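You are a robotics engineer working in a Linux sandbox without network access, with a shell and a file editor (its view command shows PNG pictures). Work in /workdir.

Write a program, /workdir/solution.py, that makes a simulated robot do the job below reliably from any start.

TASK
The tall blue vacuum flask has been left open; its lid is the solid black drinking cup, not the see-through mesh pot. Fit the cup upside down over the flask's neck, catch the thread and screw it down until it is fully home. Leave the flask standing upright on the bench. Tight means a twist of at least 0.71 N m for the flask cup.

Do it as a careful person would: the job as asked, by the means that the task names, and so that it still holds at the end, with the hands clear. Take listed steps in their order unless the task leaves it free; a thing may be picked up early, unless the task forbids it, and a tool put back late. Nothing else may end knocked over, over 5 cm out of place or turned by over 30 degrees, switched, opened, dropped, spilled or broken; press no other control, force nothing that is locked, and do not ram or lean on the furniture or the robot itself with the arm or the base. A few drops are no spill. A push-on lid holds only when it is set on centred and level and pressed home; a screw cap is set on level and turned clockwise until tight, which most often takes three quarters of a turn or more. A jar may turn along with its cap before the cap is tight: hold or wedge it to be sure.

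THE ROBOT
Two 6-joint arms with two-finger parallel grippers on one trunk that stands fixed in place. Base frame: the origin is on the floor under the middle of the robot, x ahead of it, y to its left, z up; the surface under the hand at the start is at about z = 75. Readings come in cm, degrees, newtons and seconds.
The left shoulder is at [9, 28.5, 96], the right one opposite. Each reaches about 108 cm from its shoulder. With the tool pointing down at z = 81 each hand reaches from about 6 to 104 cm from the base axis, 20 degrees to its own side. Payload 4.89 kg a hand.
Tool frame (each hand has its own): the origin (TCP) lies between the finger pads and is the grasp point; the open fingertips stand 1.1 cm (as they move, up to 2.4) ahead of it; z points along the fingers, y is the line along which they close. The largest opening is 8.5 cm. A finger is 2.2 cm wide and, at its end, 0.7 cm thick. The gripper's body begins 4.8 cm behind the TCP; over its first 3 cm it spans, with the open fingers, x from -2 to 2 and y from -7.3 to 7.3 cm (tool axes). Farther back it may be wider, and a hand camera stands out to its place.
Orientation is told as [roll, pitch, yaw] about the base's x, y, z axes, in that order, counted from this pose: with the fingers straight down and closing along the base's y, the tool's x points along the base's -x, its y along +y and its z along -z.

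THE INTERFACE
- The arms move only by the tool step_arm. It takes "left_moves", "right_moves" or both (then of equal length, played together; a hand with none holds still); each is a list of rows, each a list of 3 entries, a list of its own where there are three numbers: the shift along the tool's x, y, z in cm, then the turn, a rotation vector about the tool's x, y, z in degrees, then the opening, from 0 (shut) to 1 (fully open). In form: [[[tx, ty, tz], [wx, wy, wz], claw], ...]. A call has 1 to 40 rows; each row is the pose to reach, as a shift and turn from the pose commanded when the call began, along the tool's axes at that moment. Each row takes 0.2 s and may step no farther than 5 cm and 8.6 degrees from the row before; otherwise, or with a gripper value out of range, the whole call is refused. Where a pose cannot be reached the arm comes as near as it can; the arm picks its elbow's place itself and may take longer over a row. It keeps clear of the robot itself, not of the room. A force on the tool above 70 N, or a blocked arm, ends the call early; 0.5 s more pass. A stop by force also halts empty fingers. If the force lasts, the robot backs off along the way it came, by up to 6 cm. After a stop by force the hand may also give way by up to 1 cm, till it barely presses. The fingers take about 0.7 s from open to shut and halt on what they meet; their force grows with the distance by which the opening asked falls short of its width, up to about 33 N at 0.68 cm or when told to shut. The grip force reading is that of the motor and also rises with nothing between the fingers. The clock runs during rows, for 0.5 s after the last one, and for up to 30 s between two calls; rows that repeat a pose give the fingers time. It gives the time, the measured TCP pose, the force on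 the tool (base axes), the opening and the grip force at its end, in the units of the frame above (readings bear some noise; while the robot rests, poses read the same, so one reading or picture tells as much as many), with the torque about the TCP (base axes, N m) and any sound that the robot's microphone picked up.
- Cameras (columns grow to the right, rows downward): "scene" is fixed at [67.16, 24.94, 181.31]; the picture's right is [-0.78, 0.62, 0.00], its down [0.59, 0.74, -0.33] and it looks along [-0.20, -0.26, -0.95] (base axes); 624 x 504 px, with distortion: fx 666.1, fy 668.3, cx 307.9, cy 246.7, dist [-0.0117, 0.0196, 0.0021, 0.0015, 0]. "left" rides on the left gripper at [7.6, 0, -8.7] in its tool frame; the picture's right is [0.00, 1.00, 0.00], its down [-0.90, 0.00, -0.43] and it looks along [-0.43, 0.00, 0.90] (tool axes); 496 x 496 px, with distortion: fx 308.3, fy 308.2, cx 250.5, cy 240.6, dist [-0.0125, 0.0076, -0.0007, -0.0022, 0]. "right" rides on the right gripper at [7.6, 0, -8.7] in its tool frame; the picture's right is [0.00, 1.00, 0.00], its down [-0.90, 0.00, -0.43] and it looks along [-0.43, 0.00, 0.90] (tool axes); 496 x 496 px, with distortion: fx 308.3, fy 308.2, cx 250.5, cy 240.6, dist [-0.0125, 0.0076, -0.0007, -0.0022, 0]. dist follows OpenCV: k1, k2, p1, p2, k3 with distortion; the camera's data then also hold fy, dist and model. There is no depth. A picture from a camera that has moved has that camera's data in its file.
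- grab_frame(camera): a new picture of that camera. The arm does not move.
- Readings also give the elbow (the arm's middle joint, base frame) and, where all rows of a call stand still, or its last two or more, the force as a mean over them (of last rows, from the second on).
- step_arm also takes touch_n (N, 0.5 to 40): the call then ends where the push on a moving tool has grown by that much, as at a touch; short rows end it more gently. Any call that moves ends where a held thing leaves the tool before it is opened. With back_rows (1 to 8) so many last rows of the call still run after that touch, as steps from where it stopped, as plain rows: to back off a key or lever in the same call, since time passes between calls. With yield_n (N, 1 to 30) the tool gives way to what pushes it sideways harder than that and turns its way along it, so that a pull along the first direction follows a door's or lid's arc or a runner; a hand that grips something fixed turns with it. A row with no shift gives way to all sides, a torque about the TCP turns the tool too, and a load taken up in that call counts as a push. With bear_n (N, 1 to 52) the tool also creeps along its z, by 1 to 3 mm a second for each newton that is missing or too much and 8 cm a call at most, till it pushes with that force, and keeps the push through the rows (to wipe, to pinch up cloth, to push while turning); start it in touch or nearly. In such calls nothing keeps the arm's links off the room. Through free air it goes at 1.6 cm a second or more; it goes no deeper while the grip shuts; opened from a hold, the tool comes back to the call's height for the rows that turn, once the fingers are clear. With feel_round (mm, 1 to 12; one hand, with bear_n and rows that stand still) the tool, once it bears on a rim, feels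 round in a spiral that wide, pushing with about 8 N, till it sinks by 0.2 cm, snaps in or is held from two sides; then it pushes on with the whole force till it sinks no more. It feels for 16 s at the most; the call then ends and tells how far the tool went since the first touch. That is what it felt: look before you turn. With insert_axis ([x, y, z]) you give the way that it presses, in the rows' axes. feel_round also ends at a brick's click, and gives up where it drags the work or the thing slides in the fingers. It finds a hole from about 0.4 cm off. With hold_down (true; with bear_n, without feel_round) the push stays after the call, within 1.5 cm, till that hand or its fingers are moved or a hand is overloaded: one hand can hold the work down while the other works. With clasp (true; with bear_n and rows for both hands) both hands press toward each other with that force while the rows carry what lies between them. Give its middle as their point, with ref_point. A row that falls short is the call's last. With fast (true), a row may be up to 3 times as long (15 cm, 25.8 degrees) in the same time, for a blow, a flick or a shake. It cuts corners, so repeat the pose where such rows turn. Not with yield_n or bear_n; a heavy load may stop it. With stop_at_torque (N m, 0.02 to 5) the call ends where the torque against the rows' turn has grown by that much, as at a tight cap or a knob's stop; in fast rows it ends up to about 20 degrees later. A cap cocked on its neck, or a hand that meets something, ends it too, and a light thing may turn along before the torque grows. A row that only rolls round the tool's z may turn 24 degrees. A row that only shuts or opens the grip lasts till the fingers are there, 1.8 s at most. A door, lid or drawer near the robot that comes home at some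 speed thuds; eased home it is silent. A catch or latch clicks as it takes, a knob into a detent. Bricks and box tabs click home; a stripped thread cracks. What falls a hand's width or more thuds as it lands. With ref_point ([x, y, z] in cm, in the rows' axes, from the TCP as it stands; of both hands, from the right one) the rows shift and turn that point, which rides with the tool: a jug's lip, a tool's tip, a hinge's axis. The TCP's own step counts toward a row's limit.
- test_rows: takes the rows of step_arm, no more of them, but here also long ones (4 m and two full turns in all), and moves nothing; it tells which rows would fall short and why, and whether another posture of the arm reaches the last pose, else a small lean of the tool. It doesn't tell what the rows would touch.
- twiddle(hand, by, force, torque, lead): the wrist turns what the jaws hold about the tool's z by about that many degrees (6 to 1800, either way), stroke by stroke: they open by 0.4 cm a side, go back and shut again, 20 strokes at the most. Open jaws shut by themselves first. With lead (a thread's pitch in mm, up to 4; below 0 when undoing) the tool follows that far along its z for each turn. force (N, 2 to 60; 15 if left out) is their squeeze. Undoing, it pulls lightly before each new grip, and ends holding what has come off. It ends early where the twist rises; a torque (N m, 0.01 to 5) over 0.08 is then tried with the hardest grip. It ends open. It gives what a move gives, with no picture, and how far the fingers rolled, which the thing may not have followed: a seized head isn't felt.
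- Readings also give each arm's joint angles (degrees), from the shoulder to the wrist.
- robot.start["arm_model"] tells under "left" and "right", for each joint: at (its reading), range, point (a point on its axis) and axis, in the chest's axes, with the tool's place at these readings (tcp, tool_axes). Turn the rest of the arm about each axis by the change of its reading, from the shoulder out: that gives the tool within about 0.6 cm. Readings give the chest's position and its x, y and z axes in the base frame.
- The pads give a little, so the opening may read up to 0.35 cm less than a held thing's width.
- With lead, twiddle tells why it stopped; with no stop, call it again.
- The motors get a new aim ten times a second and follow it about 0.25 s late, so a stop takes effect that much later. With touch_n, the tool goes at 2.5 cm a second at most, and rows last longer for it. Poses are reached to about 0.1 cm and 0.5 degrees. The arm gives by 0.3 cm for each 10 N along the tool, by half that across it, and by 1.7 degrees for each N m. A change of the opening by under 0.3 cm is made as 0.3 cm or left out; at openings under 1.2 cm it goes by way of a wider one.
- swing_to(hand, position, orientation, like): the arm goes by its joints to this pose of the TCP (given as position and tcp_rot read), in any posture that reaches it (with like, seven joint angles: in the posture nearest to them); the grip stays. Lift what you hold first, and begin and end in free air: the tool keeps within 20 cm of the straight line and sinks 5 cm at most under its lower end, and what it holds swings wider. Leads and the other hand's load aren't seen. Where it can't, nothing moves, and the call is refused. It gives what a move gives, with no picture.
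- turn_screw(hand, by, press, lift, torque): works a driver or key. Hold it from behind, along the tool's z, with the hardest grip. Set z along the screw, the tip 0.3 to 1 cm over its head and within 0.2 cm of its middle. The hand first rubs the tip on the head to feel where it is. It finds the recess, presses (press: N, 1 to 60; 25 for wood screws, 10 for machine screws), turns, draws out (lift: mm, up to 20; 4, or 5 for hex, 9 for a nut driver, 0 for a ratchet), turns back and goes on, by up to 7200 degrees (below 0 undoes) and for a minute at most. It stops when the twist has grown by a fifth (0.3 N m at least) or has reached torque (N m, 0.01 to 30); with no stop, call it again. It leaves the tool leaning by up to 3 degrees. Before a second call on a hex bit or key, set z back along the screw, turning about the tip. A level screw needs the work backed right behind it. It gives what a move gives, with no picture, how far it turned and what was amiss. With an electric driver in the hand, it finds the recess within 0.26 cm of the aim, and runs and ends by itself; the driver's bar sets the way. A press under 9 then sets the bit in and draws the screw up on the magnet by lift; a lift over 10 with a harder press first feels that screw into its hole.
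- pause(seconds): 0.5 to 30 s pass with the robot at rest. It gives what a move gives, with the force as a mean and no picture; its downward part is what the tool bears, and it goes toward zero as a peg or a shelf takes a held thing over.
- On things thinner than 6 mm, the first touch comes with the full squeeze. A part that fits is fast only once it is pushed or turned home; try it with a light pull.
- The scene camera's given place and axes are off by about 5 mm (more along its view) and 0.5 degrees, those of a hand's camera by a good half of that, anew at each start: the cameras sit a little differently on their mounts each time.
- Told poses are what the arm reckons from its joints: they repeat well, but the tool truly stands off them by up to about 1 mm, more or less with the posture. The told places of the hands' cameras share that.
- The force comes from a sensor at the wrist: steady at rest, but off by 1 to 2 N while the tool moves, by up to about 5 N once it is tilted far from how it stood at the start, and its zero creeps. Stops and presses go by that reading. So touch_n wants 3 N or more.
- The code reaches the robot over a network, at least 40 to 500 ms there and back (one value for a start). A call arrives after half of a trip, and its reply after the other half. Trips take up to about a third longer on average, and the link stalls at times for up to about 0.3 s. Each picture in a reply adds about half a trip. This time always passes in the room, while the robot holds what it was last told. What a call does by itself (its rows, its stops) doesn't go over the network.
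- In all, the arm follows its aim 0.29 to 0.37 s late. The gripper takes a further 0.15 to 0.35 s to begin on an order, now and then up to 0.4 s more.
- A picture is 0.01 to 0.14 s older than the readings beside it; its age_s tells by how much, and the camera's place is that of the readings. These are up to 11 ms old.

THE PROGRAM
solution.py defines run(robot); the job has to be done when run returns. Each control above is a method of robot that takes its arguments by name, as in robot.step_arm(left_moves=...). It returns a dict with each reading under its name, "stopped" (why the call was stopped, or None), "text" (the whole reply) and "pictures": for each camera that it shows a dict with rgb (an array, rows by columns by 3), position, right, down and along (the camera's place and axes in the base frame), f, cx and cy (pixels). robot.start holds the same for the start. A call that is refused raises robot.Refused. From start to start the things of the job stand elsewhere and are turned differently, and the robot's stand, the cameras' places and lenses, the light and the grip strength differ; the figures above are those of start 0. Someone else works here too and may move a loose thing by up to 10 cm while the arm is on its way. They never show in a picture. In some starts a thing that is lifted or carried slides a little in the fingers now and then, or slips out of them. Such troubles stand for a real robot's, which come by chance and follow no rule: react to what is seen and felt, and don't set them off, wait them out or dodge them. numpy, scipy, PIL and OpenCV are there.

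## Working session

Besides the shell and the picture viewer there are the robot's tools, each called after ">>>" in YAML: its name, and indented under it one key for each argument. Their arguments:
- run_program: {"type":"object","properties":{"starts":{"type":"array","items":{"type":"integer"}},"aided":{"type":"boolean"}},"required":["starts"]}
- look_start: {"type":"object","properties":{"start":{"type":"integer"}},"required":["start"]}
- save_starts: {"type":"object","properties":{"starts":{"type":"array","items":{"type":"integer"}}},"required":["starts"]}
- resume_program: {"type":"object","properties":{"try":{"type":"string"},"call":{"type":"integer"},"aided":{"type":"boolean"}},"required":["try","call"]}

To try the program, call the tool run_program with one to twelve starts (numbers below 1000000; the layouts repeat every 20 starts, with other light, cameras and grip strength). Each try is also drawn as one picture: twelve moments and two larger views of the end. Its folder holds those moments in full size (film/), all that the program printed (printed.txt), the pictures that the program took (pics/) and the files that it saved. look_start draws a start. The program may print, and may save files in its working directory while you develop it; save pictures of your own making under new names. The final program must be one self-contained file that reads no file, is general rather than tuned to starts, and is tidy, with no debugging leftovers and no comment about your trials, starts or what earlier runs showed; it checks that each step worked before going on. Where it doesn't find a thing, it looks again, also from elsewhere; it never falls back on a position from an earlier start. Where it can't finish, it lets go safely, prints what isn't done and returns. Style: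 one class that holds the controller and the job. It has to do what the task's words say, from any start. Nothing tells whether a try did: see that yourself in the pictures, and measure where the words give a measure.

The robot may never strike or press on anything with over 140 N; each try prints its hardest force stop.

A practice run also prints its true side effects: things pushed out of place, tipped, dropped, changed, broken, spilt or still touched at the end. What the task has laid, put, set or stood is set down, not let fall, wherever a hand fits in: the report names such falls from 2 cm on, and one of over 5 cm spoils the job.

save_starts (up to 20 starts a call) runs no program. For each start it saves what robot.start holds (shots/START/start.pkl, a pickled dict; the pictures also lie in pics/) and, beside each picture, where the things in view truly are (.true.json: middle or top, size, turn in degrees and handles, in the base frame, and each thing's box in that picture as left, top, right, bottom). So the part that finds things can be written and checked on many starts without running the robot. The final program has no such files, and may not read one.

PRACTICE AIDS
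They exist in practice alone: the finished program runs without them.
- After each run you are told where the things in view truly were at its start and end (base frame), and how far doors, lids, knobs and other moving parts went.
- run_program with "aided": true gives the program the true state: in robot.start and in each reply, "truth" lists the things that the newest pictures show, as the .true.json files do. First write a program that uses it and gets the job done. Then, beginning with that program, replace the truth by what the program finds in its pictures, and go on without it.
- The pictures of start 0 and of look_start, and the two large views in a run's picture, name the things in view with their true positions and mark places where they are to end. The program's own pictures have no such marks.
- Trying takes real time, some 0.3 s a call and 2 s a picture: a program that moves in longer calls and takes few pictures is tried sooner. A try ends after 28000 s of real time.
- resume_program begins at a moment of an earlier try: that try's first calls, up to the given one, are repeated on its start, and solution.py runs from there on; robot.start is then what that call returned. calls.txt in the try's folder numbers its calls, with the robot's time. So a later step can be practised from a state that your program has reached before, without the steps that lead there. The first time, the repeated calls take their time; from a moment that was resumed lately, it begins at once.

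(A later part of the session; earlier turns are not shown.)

```bash
cd /workdir/dev; ls -la; cat build.sh; cat p3_job.py
```

```text
total 15568
drwxr-xr-x 2 agent agent    4096 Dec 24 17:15 .
drwxr-xr-x 7 agent agent    4096 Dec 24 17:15 ..
-rw-r--r-- 1 agent agent     544 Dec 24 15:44 a.py
-rw-r--r-- 1 agent agent    5914 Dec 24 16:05 aided.py
-rw-r--r-- 1 agent agent    1614 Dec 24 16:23 b.py
-rwxr-xr-x 1 agent agent     243 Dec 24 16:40 build.sh
-rw-r--r-- 1 agent agent    1194 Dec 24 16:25 c.py
-rw-r--r-- 1 agent agent    1483 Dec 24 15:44 cam.py
-rw-r--r-- 1 agent agent   49058 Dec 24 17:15 core.py
-rw-r--r-- 1 agent agent    1035 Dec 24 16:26 d.py
-rw-r--r-- 1 agent agent     654 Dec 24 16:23 data.py
-rw-r--r-- 1 agent agent    3677 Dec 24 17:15 devlog.py
-rw-r--r-- 1 agent agent    2143 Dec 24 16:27 e.py
-rw-r--r-- 1 agent agent    2662 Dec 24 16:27 f.py
-rw-r--r-- 1 agent agent    1100 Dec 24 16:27 g.py
-rw-r--r-- 1 agent agent    1398 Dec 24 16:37 h.py
-rw-r--r-- 1 agent agent    1078 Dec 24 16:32 k.py
-rw-r--r-- 1 agent agent    1768 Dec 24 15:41 lib.py
-rw-r--r-- 1 agent agent 2959119 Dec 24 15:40 m0.png
-rw-r--r-- 1 agent agent 2858020 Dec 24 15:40 m1.png
-rw-r--r-- 1 agent agent 2947009 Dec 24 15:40 m2.png
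-rw-r--r-- 1 agent agent 2793349 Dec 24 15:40 m3.png
-rw-r--r-- 1 agent agent 2850962 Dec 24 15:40 m4.png
-rw-r--r-- 1 agent agent     662 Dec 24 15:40 mont.py
-rw-r--r-- 1 agent agent   15080 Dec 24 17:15 p1_vision.py
-rw-r--r-- 1 agent agent    6664 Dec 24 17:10 p2_plan.py
-rw-r--r-- 1 agent agent   27314 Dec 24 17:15 p3_job.py
-rw-r--r-- 1 agent agent     670 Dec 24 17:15 slip.py
-rw-r--r-- 1 agent agent 1316457 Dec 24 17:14 t.png
-rw-r--r-- 1 agent agent     534 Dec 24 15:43 tile.py
-rw-r--r-- 1 agent agent     859 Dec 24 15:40 tr.py
-rw-r--r-- 1 agent agent    1365 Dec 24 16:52 v.py
-rw-r--r-- 1 agent agent    1555 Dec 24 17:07 w.py
-rw-r--r-- 1 agent agent     810 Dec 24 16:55 x1.py
#!/bin/bash
cd /workdir/dev; cat p1_vision.py p2_plan.py p3_job.py > core.py
if [ "$1" = final ]; then cp core.py ../solution.py; else cat core.py devlog.py $1 > ../solution.py; fi
python3 -m py_compile ../solution.py && rm -rf ../__pycache__


# ---------------------------------------------------------------- the job

HANDS = ("left", "right")
SAFE = 113.0        # height of the TCP from which a hand clears everything, however it is turned
CARRY = 108.0       # height of the TCP at which the carried cup clears the flask
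SEAT = 20.3         # height over the bench at which the cup's mouth meets the thread
HOLD_LEAN = 80.0
TIGHT = 0.71        # the twist that the task asks for
FIRM = 0.95         # the twist aimed at
HANDOVER = np.array([45.0, -10.0, 130.0])
STILL = (np.zeros(3), np.zeros(3))

CAMERA = box((7.5, 10.7), (-1.7, 1.7), (-11.0, -7.5))
GRIPPER = np.vstack([box((-1.1, 1.1), (-5.4, 5.4), (1.0,)), box((-2.0, 2.0), (-7.4, 7.4), (-3.5, -7.5)),
                     box((-5.2,), (-2.0, 2.0), (-12.0, -8.0)), rings([(4.5, -12.0)], 8), CAMERA])


def other_than(hand):
    return HANDS[hand == "left"]


class FlaskJob:
    """The controller of both arms and the steps of the job; a step that fails raises RuntimeError."""

    def __init__(self, robot):
        self.robot = robot
        self.state = robot.start
        chest = np.array(robot.start["chest position"])
        self.arms = {hand: measure_arm(robot.start["arm_model"][hand], chest) for hand in HANDS}
        self.mounts = {camera: np.zeros(6) for camera in HANDS + ("scene",)}
        self.claws = dict.fromkeys(HANDS, 1.0)
        self.holding = {}       # hand: the thing that it grips
        self.calibrated = set()
        self.flipped = set()    # hands whose wrist is in its other posture
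        self.blocked = []       # (thing, azimuth) of approaches that met something
        self.views = []
        self.turner, self.holder = "right", "left"
        self.flask = self.cup = self.rest = None
        self.mouth = self.mouth_bias = np.zeros(3)

    # ------------------------------------------------------------ motion

    def pose(self, hand):
        axes = Rotation.from_euler("xyz", self.state[hand + "_tcp_rot"], degrees=True).as_matrix() @ TOOL_DOWN
        return np.array(self.state[hand + "_position"], float), axes

    def width(self, hand):
        return self.state[hand + "_gripper_width"]

    def plane(self, hand, position, axes=TOOL_DOWN):
        return arm_plane(self.arms[hand], position - self.arms[hand].tool * axes[:, 2])

    def wrist_azimuth(self, hand, position, axes):
        """The tool's azimuth, counted so that it never passes the wrist's limit."""
        plane = self.plane(hand, position, axes)
        return plane + wrap(azimuth_of(axes[:, 1]) - 90 - plane)

    def step(self, hand, rows, **options):
        """Play rows of (shift, turn) with the hand's present grip; returns why they stopped early, if they did."""
        moves = [[list(map(float, shift)), list(map(float, spin)), self.claws[hand]] for shift, spin in rows]
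        self.state = self.robot.step_arm(**{hand + "_moves": moves}, **options)
        if "left the tool" in (self.state["stopped"] or ""):
            self.state = self.robot.pause(seconds=1.0)
        for other in list(self.holding):
            if self.width(other) < 5.8:
                raise RuntimeError(f"the {self.holding.pop(other).name} slipped from the {other} hand")
        return self.state["stopped"]

    def move(self, hand, position, axes=None, pace=3.5, touch=None):
        """Go straight to a pose; with touch, stop at that force and return whether something was met."""
        start, start_axes = self.pose(hand)
        axes = start_axes if axes is None else axes
        first, last = self.wrist_azimuth(hand, start, start_axes), self.wrist_azimuth(hand, position, axes)
        level = turn(-first * UP) @ start_axes
        tilt = turn_of(turn(-last * UP) @ axes @ level.T)
        count = int(max(np.linalg.norm(position - start) / pace, np.hypot(last - first, np.linalg.norm(tilt)) / 7.5)) + 1
        path = [(start + (position - start) * share, turn((first + (last - first) * share) * UP) @ turn(tilt * share) @ level)
                for share in np.linspace(0, 1, count + 1)[1:]]
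        for index in range(0, count, 22):
            stretch = path[index:index + 22]
            origin, frame = self.pose(hand)
            rows = [((place - origin) @ frame, turn_of(frame.T @ turned)) for place, turned in stretch + stretch[-1:] * 2]
            stopped = self.step(hand, rows, **({"touch_n": touch} if touch else {}))
            if stopped and touch:
                return True
            origin, frame = self.pose(hand)
            if stopped or np.linalg.norm(origin - stretch[-1][0]) > 0.7 or np.linalg.norm(turn_of(frame.T @ stretch[-1][1])) > 3:
                raise RuntimeError(f"the {hand} arm fell short of its aim")
        return False

    def swing(self, hand, position, axes, flipped):
        """Go to a pose in free air by the joints, which lets the wrist change its posture."""
        target = posture(self.arms[hand], position, axes, flipped)
        orientation = Rotation.from_matrix(axes @ TOOL_DOWN).as_euler("xyz", degrees=True)
        self.state = self.robot.swing_to(hand=hand, position=position.tolist(), orientation=orientation.tolist(),
                                         like=target.joints.tolist())
        (self.flipped.add if flipped else self.flipped.discard)(hand)
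        self.move(hand, position, axes)

    def grip(self, hand, thing):
        self.claws[hand] = 0.0
        self.step(hand, [STILL] * 2)
        if not 6.0 < self.width(hand) < 7.9:
            raise RuntimeError(f"the {hand} hand missed the {thing.name}")
        self.holding[hand] = thing

    def let_go(self, hand):
        self.holding.pop(hand, None)
        if self.claws[hand] == 0:
            self.claws[hand] = 1.0
            self.step(hand, [STILL] * 2)

    def back_off(self, hand, distance, pace=2.5):
        position, axes = self.pose(hand)
        self.move(hand, position - distance * axes[:, 2], pace=pace)

    def rise(self, hand, height):
        position, _ = self.pose(hand)
        if position[2] < height - 0.5:
            self.move(hand, at_height(position, height))

    def park(self, hand):
        side = self.arms[hand].side
        home = np.array([42.0, side * (38.0 if self.flask is None else max(38.0, side * self.flask[1] + 26)), 118.0])
        if hand in self.flipped:
            self.swing(hand, home, TOOL_DOWN, False)
        self.move(hand, home, TOOL_DOWN, pace=3.5 if hand in self.holding else 4.5)

    # ------------------------------------------------------------ looking

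    def look(self, camera):
        picture = self.robot.grab_frame(camera=camera)["pictures"][camera]
        doubt = 1.0 if camera == "scene" else 0.2 if camera in self.calibrated else 0.5
        view = make_view(picture, self.mounts[camera], doubt)
        for hand in HANDS:
            hide_gripper(view, *self.pose(hand), self.width(hand))
        return view

    def confirm(self, view, thing, origin, leeway, axes=np.eye(3)):
        """Fit a resting thing close to where it was last seen."""
        found = fit_finely([view], thing, origin, axes)
        if found.quality < 0.25 or np.linalg.norm(found.origin - origin) > leeway:
            raise RuntimeError(f"the {thing.name} isn't where it was")
        return found

    def look_around(self):
        """Gather views of the bench from one more place at each turn, first from where the hands are."""
        self.views += [self.look(camera) for camera in self.mounts]
        yield
        for (x, y), hand in itertools.product(((48, 8), (64, 18), (34, 18)), ("right", "left")):
            self.park(other_than(hand))
            self.move(hand, np.array([x, y * self.arms[hand].side, 118.0]), TOOL_DOWN)
            self.views.append(self.look(hand))
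            self.park(hand)
            yield

    def find_flask(self):
        for _ in self.look_around():
            for quality, place in identify(self.views[-3:], FLASK, (62, 0), 45, 1.0)[:1]:
                if quality > 0.55:
                    return place
        raise RuntimeError("the flask can't be seen")

    def find_cup(self):
        """Inspect the dark things on the bench, the likeliest first, till one has the cup's shape."""
        seen = [self.flask]
        for _ in self.look_around():
            for _, place in identify(self.views, CUP, (60, 0), 38, 1.0):
                if min(np.linalg.norm(place - old) for old in seen) > 4:
                    seen.append(place)
                    cup = self.inspect_cup(place)
                    if cup and cup.quality > 0.42:
                        return cup
        raise RuntimeError("the cup can't be seen")

    def inspect_cup(self, place):
        """Look at a place from three sides and from above, and fit the cup to that."""
        hand = "left" if place[1] > 8 else "right"
        plane, views = self.plane(hand, place), []
        for azimuth, back in ((-80, 8.0), (0, 8.0), (80, 8.0), (150, -7.6)):
            position, axes = at_height(place - back * heading(plane + azimuth), CARRY), tool_axes(plane + azimuth)
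            if posture(self.arms[hand], position, axes):
                self.move(hand, position, axes)
                views.append(self.look(hand))
        self.park(hand)
        self.views += views
        return fit_cup(views, place) if len(views) > 1 else None

    def inspect_flask(self, hand):
        """Look at the flask from three sides, which places it finely and corrects the camera's mount."""
        neck = self.flask + UP * FLASK.height
        plane = self.plane(hand, neck)
        for lean in (0, 15, 30, 45):
            poses = [tool_axes(plane, lean) @ turn([0, 0, roll]) for roll in (75, 0, -75)]
            position = neck - 8.5 * poses[0][:, 2]
            if all(posture(self.arms[hand], position, axes) for axes in poses):
                break
        self.move(hand, at_height(position - 5 * heading(plane), SAFE) if lean else position, poses[0])
        fits = []
        for axes in poses:
            self.move(hand, position, axes)
            self.views.append(self.look(hand))
            near = search(self.views[-1:], FLASK, self.flask, 2.5, 0.25)
            fits.append(self.confirm(self.views[-1], FLASK, near[0][1] if near else self.flask, 2.0))
        found = fit_mount(fits, fits[1].origin, 1.0)
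        if found.quality < 0.45:
            raise RuntimeError("the views of the flask disagree")
        self.mounts[hand][:] = found.mount
        self.calibrated.add(hand)
        self.flask = found.origin
        self.park(hand)

    # ------------------------------------------------------------ holding the flask

    def hold_path(self, azimuth):
        """Places of the holder's TCP from free air down to its grip on the flask."""
        return [self.flask - back * heading(azimuth) + UP * height
                for back, height in ((12.0, SAFE - BENCH), (9.5, 20.5), (6.2, 17.0), (0.4, 15.5))]

    def setbacks(self, thing, azimuth):
        return sum(old is thing and abs(wrap(azimuth - side)) < 12 for old, side in self.blocked)

    def plan_hold(self):
        """The side from which to hold the flask and the wrist's posture, for the most room."""
        arm = self.arms[self.holder]
        gauge = room_gauge(self.views, self.flask + rings([(4.5, 0), (4.5, FLASK.height)]))
        options = []
        for azimuth, flipped in itertools.product(-arm.side * np.arange(-10, 150, 5), (False, True)):
            axes, path = tool_axes(azimuth, HOLD_LEAN), self.hold_path(azimuth)
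            postures = [posture(arm, position, axes, flipped) for position in path]
            if not all(postures) or postures[-1].knuckle[2] < postures[-1].wrist[2] - 1:
                continue
            camera = np.vstack([position + CAMERA @ axes.T for position in path[2:]])
            cost = crowding(gauge(camera), 2.5) + 0.2 * flipped
            cost += 2 * crowding(np.linalg.norm((camera - middle_of(self.cup))[:, :2], axis=1) - CUP.radius, 3.0)
            cost += crowding(np.linalg.norm((postures[-1].forearm - self.flask)[:2], keepdims=True) - 14, 10.0)
            cost += 0.002 * abs(azimuth + arm.side * 100) + self.setbacks(FLASK, azimuth)
            options.append((cost, azimuth, flipped))
        if not options:
            raise RuntimeError("the flask is out of reach")
        return min(options)[1:]

    def hold_flask(self, azimuth, flipped):
        hand, axes = self.holder, tool_axes(azimuth, HOLD_LEAN)
        if flipped:
            self.swing(hand, self.hold_path(azimuth)[0] + 8 * UP, axes, True)
        self.move(hand, self.hold_path(azimuth)[0], axes)
        for stage in (1, 2, 3):
            if stage == 1:
                self.move(hand, self.hold_path(azimuth)[1] + 3 * UP, axes, pace=2.5)
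            elif self.move(hand, self.hold_path(azimuth)[stage], axes, pace=0.5, touch=6):
                self.blocked.append((FLASK, azimuth))
                raise RuntimeError("something stands in the holder's way")
            seen = self.confirm(self.look(hand), FLASK, self.flask, 1.2).origin
            self.flask = self.flask + axes[:, 1] * np.dot(seen - self.flask, axes[:, 1])
        self.move(hand, self.hold_path(azimuth)[3], axes)
        self.grip(hand, FLASK)

    # ------------------------------------------------------------ taking the cup

    def plan_grasp(self, hands):
        """The hand and the grip that leave the most room around the cup, by preference the handiest."""
        cup = self.cup
        gauge = room_gauge(self.views, cup.origin + rings([(4.2, -0.4), (4.2, CUP.height + 0.4)]) @ cup.axes.T)
        options = []
        for hand, (offset, azimuth, lean) in itertools.product(hands, grasps(cup)):
            axes, position = tool_axes(azimuth, lean), cup.origin + offset
            path = [position, position - 8 * axes[:, 2], at_height(position - 18 * axes[:, 2], CARRY)]
            if not all(posture(self.arms[hand], place, axes) for place in path):
                continue
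            points = np.vstack([place + GRIPPER @ axes.T for place in path[:2]])
            room = np.linalg.norm((points - self.flask)[:, :2], axis=1) - FLASK.radius
            for other in self.holding:
                place, facing = self.pose(other)
                room = np.minimum(room, distance_to_line(points, place - 4 * facing[:, 2], place - 30 * facing[:, 2]) - 7.5)
            towards = -cup.axes[:, 2] @ axes
            swing = np.degrees(np.arctan2(towards[0], towards[2])) % 360
            ready = hand == self.turner and cup.axes[2, 2] > 0.5 and lean == 0
            passes = hand == "left" and abs(towards[1]) < 0.5 and 85 < swing < 200
            cost = crowding(gauge(points[:len(GRIPPER)]), 2.0) + 2 * crowding(room, 3.0) + self.setbacks(CUP, azimuth)
            cost += (0 if ready else 0.25 if passes else 0.4) + 0.2 * abs(towards[1]) + 0.002 * abs(lean)
            cost += 0.0002 * abs(wrap(azimuth - self.plane(hand, position) - 60))
            options.append(SimpleNamespace(cost=cost, hand=hand, offset=offset, azimuth=azimuth, lean=lean,
                                           ready=ready, swing=swing if passes else None))
        if not options:
            raise RuntimeError("the cup is out of reach")
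        return min(options, key=lambda grasp: grasp.cost)

    def pick_cup(self, grasp):
        """Come down on the cup, looking again on the way, and grip it."""
        hand, axes = grasp.hand, tool_axes(grasp.azimuth, grasp.lean)

        def aim(back):
            return self.cup.origin + grasp.offset - back * axes[:, 2]

        self.move(hand, at_height(aim(18), CARRY), axes)
        for back in (18, 7, 0):
            self.cup = self.confirm(self.look(hand), CUP, self.cup.origin, 1.2, self.cup.axes)
            if self.move(hand, aim(back), axes, **({"pace": 0.8, "touch": 5} if back < 18 else {})):
                self.blocked.append((CUP, grasp.azimuth))
                raise RuntimeError("something stands in the way to the cup")
        self.rest = SimpleNamespace(height=aim(0)[2], lean=grasp.lean)
        self.grip(hand, CUP)

    def take_cup(self):
        """Grip the upturned cup from above, note how it sits in the hand, and lift it."""
        grasp = self.plan_grasp([self.turner])
        if not grasp.ready:
            raise RuntimeError("there is no room over the cup")
        self.pick_cup(grasp)
        position, axes = self.pose(self.turner)
        self.mouth, self.mouth_bias = (self.cup.origin - position) @ axes * [1, 0, 1], np.zeros(3)
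        self.mouth_bias = self.sight_mouth(self.look(self.turner)) - self.mouth
        self.move(self.turner, at_height(position, CARRY), pace=2.5)

    def fetch_cup(self, grasp):
        """Bring a cup that is hemmed in or has tumbled to a free place, mouth down if the grip allows that."""
        hand = grasp.hand
        self.pick_cup(grasp)
        self.back_off(hand, 14)
        self.rise(hand, CARRY)
        if grasp.swing:
            self.pass_cup(grasp)
            hand = "right"
        self.set_down(hand)

    def pass_cup(self, grasp):
        """The left hand, which has the cup by its mouth end, offers the closed end to the right hand."""
        self.move("left", HANDOVER, tool_axes(-80, 50))
        position, axes = self.pose("left")
        mouth = position - axes @ (grasp.offset @ tool_axes(grasp.azimuth, grasp.lean))
        facing, depth = tool_axes(-80, 50 - grasp.swing), CUP.height - 1.5
        self.move("right", mouth - (depth + 8) * facing[:, 2], facing)
        if self.move("right", mouth - depth * facing[:, 2], facing, pace=0.8, touch=8):
            raise RuntimeError("the right hand met the cup too early")
        self.grip("right", CUP)
        self.let_go("left")
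        self.rest = SimpleNamespace(height=BENCH + depth, lean=0)
        self.back_off("left", 8)
        self.park("left")

    def set_down(self, hand):
        """Put the cup down in the middle of the widest stretch of bare bench that both arms reach."""
        spots = box(np.arange(34, 68, 1.0), np.arange(-22, 12, 1.0), (BENCH,))
        room = room_gauge(self.views, middle_of(self.cup) + rings([(5.0, -3.7), (5.0, 3.7)]))(spots)
        spot = spots[np.minimum(room, np.linalg.norm(spots - self.flask, axis=1) - 10).argmax()]
        place = at_height(spot, self.rest.height)
        azimuths = azimuth_of(self.flask - spot) + np.array([0, 30, -30, 60, -60, 90, -90, 180])
        axes = next((tool_axes(azimuth, self.rest.lean) for azimuth in azimuths + 180 * (self.rest.lean < 0)
                     if posture(self.arms[hand], place, tool_axes(azimuth, self.rest.lean))), TOOL_DOWN)
        self.move(hand, at_height(spot, SAFE), axes)
        self.move(hand, place + 4 * UP, pace=2.5)
        self.move(hand, place - 1.5 * UP, pace=0.4, touch=4)
        self.let_go(hand)
        self.back_off(hand, 8)
        self.rise(hand, CARRY)
        self.park(hand)

    def sight_mouth(self, view):
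        """Where the mouth of the held cup lies in the tool's frame."""
        position, axes = self.pose(self.turner)
        found = fit([view], CUP, position + axes @ self.mouth, axes @ TOOL_DOWN, (1, 0.15, 1, 0, 3, 0), axes)
        return (found.origin - position) @ axes * [1, 0, 1] - self.mouth_bias if found.quality > 0.25 else self.mouth

    def mouth_height(self):
        position, axes = self.pose(self.turner)
        return (position + axes @ self.mouth)[2] - BENCH

    def capped(self):
        """Whether a look from above with the empty turner shows the cup down on the flask's neck."""
        self.let_go(self.turner)
        self.rise(self.turner, CARRY - 2)
        axes = self.wound_back()
        self.move(self.turner, at_height(self.flask - 2 * axes[:, 0], CARRY), axes)
        seat = self.flask + UP * SEAT
        cup = fit([self.look(self.turner)], CUP, seat, np.eye(3), (0.3, 0.3, 0.5, 0, 0, 0))
        return cup.quality > 0.45 and np.linalg.norm(cup.origin - seat) < 1.2

    # ------------------------------------------------------------ the thread

    def wound_back(self):
        """Axes of the turner over the flask with its wrist ready for a long stroke."""
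        return tool_axes(self.plane(self.turner, self.flask) + 160)

    def aim_cup(self):
        """Sight the neck and the cup's mouth in one picture and bring the one over the other."""
        hand, axes = self.turner, self.wound_back()
        self.move(hand, at_height(self.flask - 7 * axes[:, 0], CARRY), axes)
        view = self.look(hand)
        self.mouth = self.sight_mouth(view)
        position, held = self.pose(hand)
        hide(view, position + held @ self.mouth + rings([(3.9, 0), (3.9, CUP.height)]))
        neck = fit([view], FLASK, self.flask, np.eye(3), (0.3, 0.3, 0, 0, 0, 0))
        if neck.quality > 0.3:
            self.flask = neck.origin
        self.move(hand, self.flask + UP * (FLASK.height + 1.5) - axes @ self.mouth, axes, pace=2.0)

    def seat_cup(self):
        hand = self.turner
        for _ in range(3):
            self.aim_cup()
            self.move(hand, self.pose(hand)[0] - UP * (self.mouth_height() - SEAT + 2), pace=0.4, touch=4)
            if self.mouth_height() > FLASK.height - 1.5:
                self.step(hand, [STILL] * 5, bear_n=8, feel_round=7)
            self.step(hand, [STILL] * 8, bear_n=8)
            if abs(self.mouth_height() - SEAT) < 1.0:
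                return
            self.move(hand, self.pose(hand)[0] + UP * (FLASK.height + 2 - self.mouth_height()), pace=1.0)
        raise RuntimeError("the cup won't go down over the neck")

    def twist(self):
        return self.state[self.turner + "_ft_torque"][2]

    def spin(self, angles, **options):
        """Turn the cup about its own axis, clockwise, through these angles; returns how far it went."""
        before = self.wrist_azimuth(self.turner, *self.pose(self.turner))
        self.step(self.turner, [(np.zeros(3), UP * angle) for angle in angles],
                  ref_point=(self.mouth * [1, 1, 0]).tolist(), **options)
        return before - self.wrist_azimuth(self.turner, *self.pose(self.turner))

    def regrip(self):
        """Let go, wind the wrist back and take the cup again; returns the twist reading without load."""
        hand = self.turner
        position, axes = self.pose(hand)
        centre = position + axes @ self.mouth if hand in self.holding else self.flask
        self.let_go(hand)
        self.move(hand, at_height(centre, self.pose(hand)[0][2]), self.wound_back())
        if self.move(hand, at_height(centre, BENCH + SEAT + GRIP - 0.3), pace=0.5, touch=6):
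            raise RuntimeError("the hand won't go down around the cup")
        zero = self.twist()
        self.grip(hand, CUP)
        self.mouth = UP * GRIP
        return zero

    def tighten(self, zero, press):
        """Turn on by small steps till the twist is firm; returns the most that it reached."""
        most = turned = 0.0
        for _ in range(16):
            angle = 4.0 if most < 0.7 else 3.0
            turned += self.spin([angle / 2, angle, angle, angle], bear_n=press)
            most = max(most, self.twist() - zero)
            if most > FIRM or (turned > 15 and most < 0.25):
                break
        return most

    def screw_cup(self):
        """Turn the cup down stroke by stroke, and tight; returns the twist reached."""
        zero, turned, press = self.regrip(), 0.0, 6.0
        for _ in range(7):
            stroke = self.spin(np.arange(1, 41) * 5.0, bear_n=6, stop_at_torque=0.22)
            turned += stroke
            if self.state["stopped"] and turned < 120:
                self.spin(np.linspace(0, -stroke - 10, 31)[1:], bear_n=2)
                self.back_off(self.turner, 7, pace=0.5)
                raise RuntimeError("the cup sat crooked on the thread")
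            if self.state["stopped"]:
                twist = self.tighten(zero, press)
                if twist > TIGHT + 0.12:
                    return twist
                press = 18.0
            zero = self.regrip()
        raise RuntimeError("the cup doesn't come tight")

    # ------------------------------------------------------------ the whole job

    def prepare(self):
        """Find both things and share out the roles; returns the best grip on the cup."""
        self.views = []
        self.flask = self.find_flask()
        hover = self.flask + UP * (FLASK.height + GRIP + 2)
        self.turner, self.holder = ("right", "left") if posture(self.arms["right"], hover, TOOL_DOWN) else HANDS
        self.park(self.holder)
        self.inspect_flask(self.turner)
        self.inspect_flask(self.holder)
        self.cup = self.find_cup()
        return self.plan_grasp(HANDS)

    def fit_and_screw(self):
        azimuth, flipped = self.plan_hold()
        if np.dot(self.cup.origin - self.flask, heading(azimuth)) > 0:
            self.hold_flask(azimuth, flipped)
        try:
            self.take_cup()
            if self.holder not in self.holding:
                self.park(self.turner)
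                self.hold_flask(azimuth, flipped)
            self.seat_cup()
        except RuntimeError:
            over_flask = np.linalg.norm((self.pose(self.turner)[0] - self.flask)[:2]) < 3
            if self.turner in self.holding or not (over_flask and self.capped()):
                raise
        twist = self.screw_cup()
        self.let_go(self.holder)
        if not self.capped():
            raise RuntimeError("the cup isn't on the flask")
        return twist

    def withdraw(self):
        """Let go of the flask and of a cup on its neck, take both hands away, and put a carried cup down."""
        for hand in (self.holder, self.turner):
            position, _ = self.pose(hand)
            if self.holding.get(hand) is not CUP or (np.linalg.norm((position - self.flask)[:2]) < 3
                                                     and self.mouth_height() < FLASK.height - 2):
                self.let_go(hand)
        for hand in (self.turner, self.holder):
            position, axes = self.pose(hand)
            if position[2] < CARRY - 4 and axes[2, 2] > -0.5:
                for place in self.hold_path(azimuth_of(axes[:, 2]))[2::-1]:
                    if place[2] > self.pose(hand)[0][2] + 0.5:
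                        self.move(hand, place, pace=1.5 if place[2] < CARRY else 3.5)
            elif position[2] < BENCH + 12 or position[2] > SAFE + 10:
                self.back_off(hand, 8)
            self.rise(hand, CARRY - 2)
            self.park(hand)
        for hand in list(self.holding):
            self.set_down(hand)

    def run(self):
        twist = None
        for _ in range(8):
            try:
                grasp = self.prepare()
                if grasp.ready:
                    twist = self.fit_and_screw()
                else:
                    self.fetch_cup(grasp)
            except (RuntimeError, self.robot.Refused) as trouble:
                print(f"Setback: {trouble}.")
            try:
                self.withdraw()
            except (RuntimeError, self.robot.Refused) as trouble:
                print(f"While withdrawing: {trouble}.")
            if twist:
                print(f"Done: the cup is screwed home on the flask with {twist:.2f} N m.")
                return
        print("Not done: the cup is not screwed tight on the flask.")


def run(robot):
    FlaskJob(robot).run()
```

```bash
cd /workdir/dev; cat p1_vision.py; cat p2_plan.py
```

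```text
"""Screw the black drinking cup onto the blue vacuum flask.

One hand takes the cup from above, the other steadies the flask from the side where it stands.
Both things are found by fitting their outlines to the pictures; the thread is worked by feel.
Lengths are in cm, angles in degrees, forces in N and twists in N m.
"""
import itertools
from types import SimpleNamespace

import cv2
import numpy as np
from scipy.optimize import least_squares
from scipy.spatial.transform import Rotation

BENCH = 75.0
UP = np.array([0.0, 0.0, 1.0])
TOOL_DOWN = np.diag([-1.0, 1.0, -1.0])

# Solids of revolution: convex parts, each a list of (radius, height) rings.
FLASK = SimpleNamespace(name="flask", colour="blue", shiny=True, radius=3.8, height=25.3, parts=[
    [(3.8, 1.3), (3.8, 19.0), (3.7, 19.2)],
    [(2.74, 19.0), (2.74, 25.2), (2.62, 25.3)]])
CUP = SimpleNamespace(name="cup", colour="black", shiny=False, radius=3.7, height=6.6, parts=[
    [(3.71, 0.0), (3.71, 0.4), (3.53, 1.3)],
    [(3.54, 0.9), (3.41, 5.5), (3.29, 6.13), (2.85, 6.55)]])
GRIP = 3.8          # how far the cup's mouth lies ahead of the TCP that turns it


# ---------------------------------------------------------------- geometry

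def unit(vector):
    return vector / np.linalg.norm(vector, axis=-1, keepdims=True)


def wrap(angle):
    return (angle + 180.0) % 360.0 - 180.0


def turn(rotation_vector):
    return Rotation.from_rotvec(rotation_vector, degrees=True).as_matrix()


def turn_of(matrix):
    return Rotation.from_matrix(matrix).as_rotvec(degrees=True)


def at_height(point, height):
    return np.array([point[0], point[1], height])


def heading(azimuth):
    return np.array([np.cos(np.radians(azimuth)), np.sin(np.radians(azimuth)), 0.0])


def azimuth_of(vector):
    return np.degrees(np.arctan2(vector[1], vector[0]))


def angle_between(a, b):
    return np.degrees(np.arccos(np.clip(np.dot(unit(a), unit(b)), -1.0, 1.0)))


def tool_axes(azimuth, lean=0.0):
    """Axes of a tool that leans from straight down toward an azimuth, its camera on the low side."""
    return turn(azimuth * UP) @ turn([0.0, -lean, 0.0]) @ TOOL_DOWN


def box(xs, ys, zs):
    return np.array([(x, y, z) for x in xs for y in ys for z in zs], float)


def rings(part, count=72):
    around = heading(0.0) * np.cos(np.linspace(0, 2 * np.pi, count, endpoint=False))[:, None] \
        + heading(90.0) * np.sin(np.linspace(0, 2 * np.pi, count, endpoint=False))[:, None]
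    return np.concatenate([around * radius + UP * height for radius, height in part])


# ---------------------------------------------------------------- pictures

def ramp(value, low, high):
    return np.clip((value - low) / (high - low), 0.0, 1.0)


def make_view(picture, mount, doubt=0.0):
    """A picture with its camera model and soft maps of bench green, flask blue and cup black.

    mount is the correction to the camera's told place: a shift and a turn in its own axes;
    doubt is how far off it may still place things.
    """
    rgb = cv2.GaussianBlur(np.asarray(picture["rgb"], np.float32), (0, 0), 0.8)
    red, green, blue = np.moveaxis(cv2.GaussianBlur(rgb, (0, 0), 0.8), 2, 0)
    redness = np.log((red + 8) / (green + 8))
    blueness = np.log((blue + 8) / (green + 8))
    plain = (redness < -0.4) & (blueness < 0.1)
    tint, light = (np.median(blueness[plain]), np.median(green[plain])) if plain.mean() > 0.02 else (-0.04, 110.0)
    blueness -= tint
    greenness = ramp(green - red, 8, 18)
    bench = greenness * (1 - ramp(np.abs(blueness), 0.12, 0.2))
    grey = (1 - greenness) * (1 - ramp(np.abs(blueness), 0.15, 0.25)) * (1 - ramp(redness, 0.17, 0.27))
    maps = {"bench": bench,
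            "blue": ramp(blueness, 0.08, 0.2) * ramp(blue - red, 8, 22),
            "black": np.maximum(grey * (1 - ramp(green, 145, 180)), bench * (1 - ramp(green / light, 0.32, 0.44)))}
    return SimpleNamespace(
        rgb=rgb, maps=maps, clear=np.pad(np.ones(np.subtract(red.shape, 8), np.float32), 4),
        mount=mount, doubt=doubt, position=np.array(picture["position"], float),
        axes=np.array([picture["right"], picture["down"], picture["along"]], float),
        focal=np.array([picture["f"], picture.get("fy", picture["f"])]),
        centre=np.array([picture["cx"], picture["cy"]]), dist=picture.get("dist", np.zeros(5)))


def sight_lines(view, points, mount=None):
    """Where points lie on the ideal image plane, and whether they are in front of the camera."""
    mount = view.mount if mount is None else mount
    local = ((points - view.position) @ view.axes.T - mount[:3]) @ turn(mount[3:])
    return local[..., :2] / np.maximum(local[..., 2:], 0.5), local[..., 2] > 0.5


def project(view, points, mount=None):
    plane, in_front = sight_lines(view, points, mount)
    x, y = plane[..., 0], plane[..., 1]
    k1, k2, p1, p2, k3 = view.dist
    r2 = np.minimum(x * x + y * y, 2.0)
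    radial = 1 + r2 * (k1 + r2 * (k2 + r2 * k3))
    bent = np.stack([x * radial + 2 * p1 * x * y + p2 * (r2 + 2 * x * x),
                     y * radial + 2 * p2 * x * y + p1 * (r2 + 2 * y * y)], axis=-1)
    return np.where(in_front[..., None], bent * view.focal + view.centre, -1e3)


def sample(image, pixels):
    """Interpolated values at a 2-d array of pixels; zero outside the picture."""
    pixels = np.clip(pixels, -1e3, 1e4).astype(np.float32)
    return cv2.remap(image, pixels[..., 0], pixels[..., 1], cv2.INTER_LINEAR)


def hide(view, points):
    """Mark the part of a view that is covered by the convex hull of these points."""
    if not sight_lines(view, points)[1].all():
        return
    hull = cv2.convexHull(project(view, points).round().astype(np.int32))
    cv2.fillConvexPoly(view.clear, hull, 0.0)
    cv2.polylines(view.clear, [hull], True, 0.0, 9)


def hide_gripper(view, position, axes, width):
    half = width / 2
    blocks = [box((-2.0, 2.0), (-7.3, 7.3), (-7.0, -5.2))]
    for side in (-1, 1):
        blocks.append(box((-1.1, 1.1), (side * half, side * (half + 1.3)), (-2.4, 1.2 + 0.3 * (8.5 - width))))
        blocks.append(np.vstack([box((-1.4, 1.4), (side * (half + 0.4), side * (half + 2.8)), (-2.0,)),
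                                 box((-2.0, 2.0), (side * 2.5, side * 7.3), (-5.6,))]))
    for block in blocks:
        hide(view, position + block @ axes.T)


def contrast(view, colour, inside, outside):
    """Per candidate: how much its inner points have the colour and its outer ones don't, and the share seen."""
    means, shares = [], []
    for points in (inside, outside):
        pixels = project(view, points)
        seen = sample(view.clear, pixels)
        means.append((sample(view.maps[colour], pixels) * seen).sum(1) / np.maximum(seen.sum(1), 1.0))
        shares.append(seen.mean(1))
    return means[0] * (means[0] - means[1]), np.minimum(*shares)


def flask_probes(view, feet):
    """Points just inside and just outside the outline of an upright flask at each of these feet."""
    away = unit((feet - view.position) * [1, 1, 0] + 1e-6)
    frames = np.stack([away, np.cross(UP, away), np.broadcast_to(UP, away.shape)], axis=1)
    levels = (3, 7, 11, 15, 18.5)
    inside = np.vstack([box((0,), (-3.2, 3.2), levels), box((-3.2,), (0,), levels), box((0,), (-2.2, 2.2), (21,))])
    outside = np.vstack([box((0,), (-4.9, 4.9), levels), box((0,), (-4.4, 4.4), (24,)),
                         box((-5.0,), (-1, 1), (0,)), box((4.0,), (-1, 1), (26,))])
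    return feet[:, None] + inside @ frames, feet[:, None] + outside @ frames


def cup_probes(view, feet):
    """Points inside and outside the outline of the cup, however it rests at each of these places."""
    middles = feet + UP * CUP.height / 2
    along = unit(middles - view.position)
    across = unit(np.cross(along, heading(0.0)))
    frames = np.stack([across, np.cross(along, across), along], axis=1)
    inside = np.vstack([rings([(3.1, 0)], 16), rings([(1.6, 0)], 6)])
    return middles[:, None] + inside @ frames, middles[:, None] + rings([(5.2, 0)], 16) @ frames


def search(views, thing, middle, reach, step):
    """Places on the bench around middle where the views show the thing, as (score, place), best first."""
    offsets = np.arange(-reach, reach + step / 2, step)
    feet = box(middle[0] + offsets, middle[1] + offsets, (BENCH,))
    total, weight = np.zeros(len(feet)), np.full(len(feet), 0.3)
    for view in views:
        score, share = contrast(view, thing.colour, *(flask_probes if thing is FLASK else cup_probes)(view, feet))
        total += score * share
        weight += share
    scores, found = total / weight, []
    while len(found) < 4 and scores.max() > 0.15:
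        best = scores.argmax()
        found.append((scores[best], feet[best]))
        scores[np.linalg.norm(feet - feet[best], axis=1) < 6] = 0
    return found


def outline(view, thing, origin, axes):
    """Points of the thing, in its own frame, that make its outline in a view, and the outline's normals."""
    hulls, found = [], []
    for part in thing.parts:
        points = rings(part)
        plane = (sight_lines(view, origin + points @ axes.T)[0] * view.focal).astype(np.float32)
        order = cv2.convexHull(plane, returnPoints=False)[:, 0]
        order = np.append(order, order[0])
        sides = np.diff(plane[order], axis=0)
        run = np.append(0, np.cumsum(np.linalg.norm(sides, axis=1)))
        marks = np.linspace(0, run[-1], int(np.clip(run[-1] / 4, 48, 300)), endpoint=False)
        local = np.stack([np.interp(marks, run, points[order, k]) for k in range(3)], axis=1)
        along = unit(sides[np.searchsorted(run, marks, side="right") - 1])
        hulls.append(plane[order])
        found.append((local, np.stack([along[:, 1], -along[:, 0]], axis=1)))
    kept = []
    for index, (local, normals) in enumerate(found):
        plane = sight_lines(view, origin + local @ axes.T)[0] * view.focal
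        keep = sample(view.clear, project(view, origin + local @ axes.T)[None])[0] > 0.99
        for hull in hulls[:index] + hulls[index + 1:]:
            keep &= np.array([cv2.pointPolygonTest(hull, tuple(spot), True) < 0 for spot in plane.tolist()])
        kept.append((local[keep], normals[keep]))
    return np.vstack([k[0] for k in kept]), np.vstack([k[1] for k in kept])


def find_edges(view, thing, origin, axes, reach):
    """Look across the expected outline for the step from the thing's colour to its background."""
    local, normals = outline(view, thing, origin, axes)
    expected = len(local)
    if not expected:
        return SimpleNamespace(view=view, local=local, normals=normals, pixels=normals, expected=0)
    start = project(view, origin + local @ axes.T)
    offsets = np.arange(-reach - 4, reach + 4.25, 0.5)
    lines = start[:, None] + offsets[None, :, None] * normals[:, None]
    shade = np.sqrt(sample(view.rgb, lines) + 8)
    colours = np.array([sample(view.maps[thing.colour], lines), thing.shiny * (1 - sample(view.maps["bench"], lines))])
    slope = np.linalg.norm(shade[:, 9:-7] - shade[:, 7:-9], axis=2)
    fits = (colours[..., :-16] + colours[..., 3:-13] - colours[..., 13:-3] - colours[..., 16:]).max(0).clip(0) / 2
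    rows = np.arange(expected)
    best = np.clip((slope * fits).argmax(1), 1, slope.shape[1] - 2)
    for _ in range(2):
        best = np.clip(best + (slope[rows, best + 1] > slope[rows, best])
                       - (slope[rows, best - 1] > slope[rows, best]), 1, slope.shape[1] - 2)
    before, peak, after = (slope[rows, best + k] for k in (-1, 0, 1))
    fine = np.clip(0.5 * (after - before) / np.maximum(2 * peak - before - after, 1e-6), -1, 1)
    pixels = start + (offsets[8 + best] + 0.5 * fine)[:, None] * normals
    good = (fits[rows, best] > 0.3) & (peak > 0.15) & (sample(view.clear, pixels[None])[0] > 0.99)
    return SimpleNamespace(view=view, local=local[good], normals=normals[good], pixels=pixels[good],
                           expected=expected)


def misses(edges, origin, axes, mount=None):
    return ((project(edges.view, origin + edges.local @ axes.T, mount) - edges.pixels) * edges.normals).sum(1)


def match(edges, origin, axes, mount=None):
    """The share of the expected outline that the pictures bear out."""
    hits = 0
    for e in edges:
        depth = np.linalg.norm(origin + e.local @ axes.T - e.view.position, axis=1)
        hits += (np.abs(misses(e, origin, axes, mount)) < np.maximum(1.3, 0.08 * e.view.focal[0] / depth)).sum()
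    return hits / max(sum(e.expected for e in edges), 40)


def solve(errors, spread):
    """The correction that best explains errors(correction) in pixels, each entry within its spread."""
    spread = np.asarray(spread, float)
    free = spread > 0

    def expand(scaled):
        correction = np.zeros(len(spread))
        correction[free] = scaled * spread[free]
        return correction

    def residuals(scaled):
        error = errors(expand(scaled))
        return np.append(np.sign(error) * np.sqrt(np.log1p(error ** 2)), scaled)

    return expand(least_squares(residuals, np.zeros(free.sum()), x_scale="jac", max_nfev=25).x)


def fit(views, thing, origin, axes, spread, frame=np.eye(3), reaches=(12, 5, 2.5)):
    """Fit the thing's pose to its outline in the views; spread bounds its shift and turn along frame's axes."""
    prior = (np.array(origin, float), np.array(axes, float))
    origin, axes = prior

    def moved(change):
        return prior[0] + frame @ change[:3], turn(frame @ change[3:]) @ prior[1]

    for reach in reaches:
        edges = [find_edges(view, thing, origin, axes, reach) for view in views]
        origin, axes = moved(solve(lambda c: np.concatenate([misses(e, *moved(c)) for e in edges]), spread))
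    return SimpleNamespace(origin=origin, axes=axes, edges=edges, quality=match(edges, origin, axes))


def fit_resting(views, thing, origin, axes=np.eye(3), reaches=(12, 5, 2.5)):
    """Fit a thing that can only slide on what it rests on, and turn there if it lies."""
    return fit(views, thing, origin, axes, (2, 2, 0, 0, 0, 20 if abs(axes[2, 2]) < 0.5 else 0), reaches=reaches)


def fit_finely(views, thing, origin, axes=np.eye(3)):
    """Fit a resting thing, and again from close by in case the first fit took a rim or shadow for its outline."""
    first = fit_resting(views, thing, origin, axes)
    others = [fit_resting(views, thing, first.origin + 0.3 * heading(azimuth), first.axes, (3, 2.5))
              for azimuth in range(0, 360, 60)]
    return max([first] + others, key=lambda found: found.quality + 0.03 * (found is first))


def fit_mount(fits, origin, spread):
    """Correct a hand camera's mount from its fits of one thing that rests within spread of origin."""
    edges = [e for f in fits for e in f.edges]
    mount = edges[0].view.mount

    def errors(change):
        return np.concatenate([misses(e, origin + change[:3], fits[0].axes, mount + change[3:]) for e in edges])

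    change = solve(errors, [spread, spread, 0, 0.2, 0.2, 0.5, 0.2, 0.2, 0.2])
    origin, mount = origin + change[:3], mount + change[3:]
    return SimpleNamespace(origin=origin, mount=mount, quality=match(edges, origin, fits[0].axes, mount))


def identify(views, thing, middle, reach, step):
    """Where the thing may stand near middle, judged by each view on its own, as (quality, place), best first."""
    matches = []
    for _, place in search(views, thing, middle, reach, step):
        fits = [fit_resting([view], thing, place) for view in views]
        weights = [min(f.edges[0].expected, 40) for f in fits]
        best = max(fits, key=lambda f: f.quality).origin
        matches.append((np.dot([f.quality for f in fits], weights) / max(sum(weights), 40),
                        best if np.linalg.norm(best - place) < 2 else place))
    return sorted(matches, key=lambda found: -found[0])


def middle_of(cup):
    return cup.origin + cup.axes[:, 2] * CUP.height / 2


def hollowness(views, cup):
    """How much darker the cup's mouth is than its rim, in the views that should look into it."""
    ratios = []
    for view in views:
        if angle_between(cup.origin - view.position, cup.axes[:, 2]) < 72:
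            rim, hollow = (sample(view.rgb, project(view, cup.origin + rings([(radius, 0)]) @ cup.axes.T)[None])
                           for radius in (3.3, 2.3))
            ratios.append(np.median(np.log((rim[0, :, 0] + 8) / (hollow[0, :, 0] + 8))))
    return np.mean(ratios) if ratios else 0.0


def attitudes(place):
    """The poses in which the cup may rest at a place: either way up, or on its side."""
    lying = [(place + UP * CUP.radius - heading(azimuth) * CUP.height / 2, turn(azimuth * UP) @ turn([0, 90, 0]))
             for azimuth in range(0, 360, 30)]
    return [(place, np.eye(3)), (place + UP * CUP.height, TOOL_DOWN)] + lying


def fit_cup(views, place):
    """The way of resting near a place that best explains the views of the cup."""
    fits = [fit_resting(views, CUP, *pose) for pose in attitudes(place)]
    return max(fits, key=lambda cup: cup.quality + np.clip(hollowness(views, cup), -0.25, 0.25))


def grasps(cup):
    """Ways to grip the cup as it rests: the TCP's place from the cup's mouth, the tool's azimuth and lean."""
    axis = cup.axes[:, 2]
    if abs(axis[2]) > 0.5:
        return [(axis * (GRIP if axis[2] > 0 else 1.2), azimuth, lean)
                for azimuth in range(0, 360, 10) for lean in (0, -15, 15, 28)]
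    options = []
    for quarter, lean in itertools.product(range(4), (0, -15, 15, -30, 30)):
        azimuth = azimuth_of(axis) + 90 * quarter
        along, short = (CUP.height / 2, 2.5) if quarter % 2 else (1.6, 0.3)
        options.append((axis * along - short * tool_axes(azimuth, lean)[:, 2], azimuth, lean))
    return options


def bare_bench(view, ignore=None):
    """For each pixel, how far it is from anything that is not bare bench or the points to ignore."""
    other = (view.maps["bench"] < 0.5).astype(np.uint8)
    if ignore is not None:
        hull = cv2.convexHull(project(view, ignore).round().astype(np.int32))
        cv2.fillConvexPoly(other, hull, 0)
    _, labels, stats, _ = cv2.connectedComponentsWithStats(other)
    other[stats[labels, cv2.CC_STAT_AREA] < 30] = 0
    other[view.clear < 0.5] = 1
    return cv2.distanceTransform(1 - other, cv2.DIST_L2, 5)


def room_gauge(views, ignore=None):
    """A function that tells how much room the views prove around points, by the bare bench behind them."""
    distances = [bare_bench(view, ignore) for view in views]

    def gauge(points):
        room = np.zeros(len(points))
        for view, distance in zip(views, distances):
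            scale = (points - view.position) @ view.axes[2] / view.focal[0]
            room = np.maximum(room, sample(distance, project(view, points)[None])[0] * scale - view.doubt)
        return room

    return gauge


def crowding(room, wanted):
    """0 where every point has the room wanted, 1 where none has any."""
    lack = np.clip(1 - room / wanted, 0, 1) ** 2
    return 0.5 * lack.max() + 0.5 * lack.mean()


def distance_to_line(points, start, end):
    share = np.clip((points - start) @ (end - start) / np.sum((end - start) ** 2), 0, 1)
    return np.linalg.norm(points - start - np.multiply.outer(share, end - start), axis=-1)


# ---------------------------------------------------------------- arms

def measure_arm(model, chest):
    """Link lengths and base of one arm, from the model that the robot gives."""
    points, axes = np.array(model["point"]) + chest, np.array(model["axis"])
    across = axes[1]
    wrist = points[5] + axes[5] * np.dot(points[6] - points[5], axes[5])

    def span(a, b):
        return np.linalg.norm(np.cross(b - a, across))

    return SimpleNamespace(
        side=np.sign(points[0, 1]), base=np.append(points[0, :2], points[1, 2]), range=np.array(model["range"]),
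        upper=span(points[1], points[3]), fore=span(points[3], points[4]), link=span(points[4], wrist),
        offset=np.dot(wrist - points[0], across), tool=np.linalg.norm(model["tcp"] + chest - wrist))


def arm_plane(arm, wrist):
    """Azimuth of the plane in which the arm bends when its wrist is here."""
    reach = wrist - arm.base
    return azimuth_of(reach) - np.degrees(np.arcsin(np.clip(arm.offset / np.hypot(*reach[:2]), -1, 1)))


def posture(arm, position, axes, flipped=False):
    """Joint angles and wrist places for a tool pose, or None if it isn't comfortably in reach."""
    wrist = position - arm.tool * axes[:, 2]
    plane = arm_plane(arm, wrist)
    ahead, across = heading(plane), heading(plane + 90)
    link = np.cross(axes[:, 2], across)
    if np.linalg.norm(link) < np.sin(np.radians(10)):
        return None
    link = unit(link) * (-1 if flipped else 1)
    knuckle = wrist - arm.link * link
    out, rise = np.dot(knuckle - arm.base, ahead), knuckle[2] - arm.base[2]
    cosine = (out ** 2 + rise ** 2 - arm.upper ** 2 - arm.fore ** 2) / (2 * arm.upper * arm.fore)
    if abs(cosine) > np.cos(np.radians(14)):
        return None
    elbow = np.arccos(cosine)
    shoulder = np.arctan2(out, rise) - np.arctan2(arm.fore * np.sin(elbow), arm.upper + arm.fore * cosine)
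    pitch = shoulder + elbow + np.pi / 2 - np.arctan2(np.dot(link, ahead), link[2])
    bend = np.arctan2(np.dot(axes[:, 2], np.cross(across, link)), -arm.side * np.dot(axes[:, 2], across))
    roll = -arm.side * np.arctan2(np.dot(link, axes[:, 1]), -np.dot(link, axes[:, 0]))
    joints = np.degrees([-arm.side * np.radians(plane), shoulder, 0, elbow, pitch, bend, roll])
    middle, half = arm.range.mean(1), np.ptp(arm.range, axis=1) / 2
    joints = middle + wrap(joints - middle)
    if (np.abs(joints - middle) > np.maximum(half - 3, 0)).any():
        return None
    return SimpleNamespace(joints=joints, wrist=wrist, knuckle=knuckle, forearm=knuckle - arm.offset * across)
```

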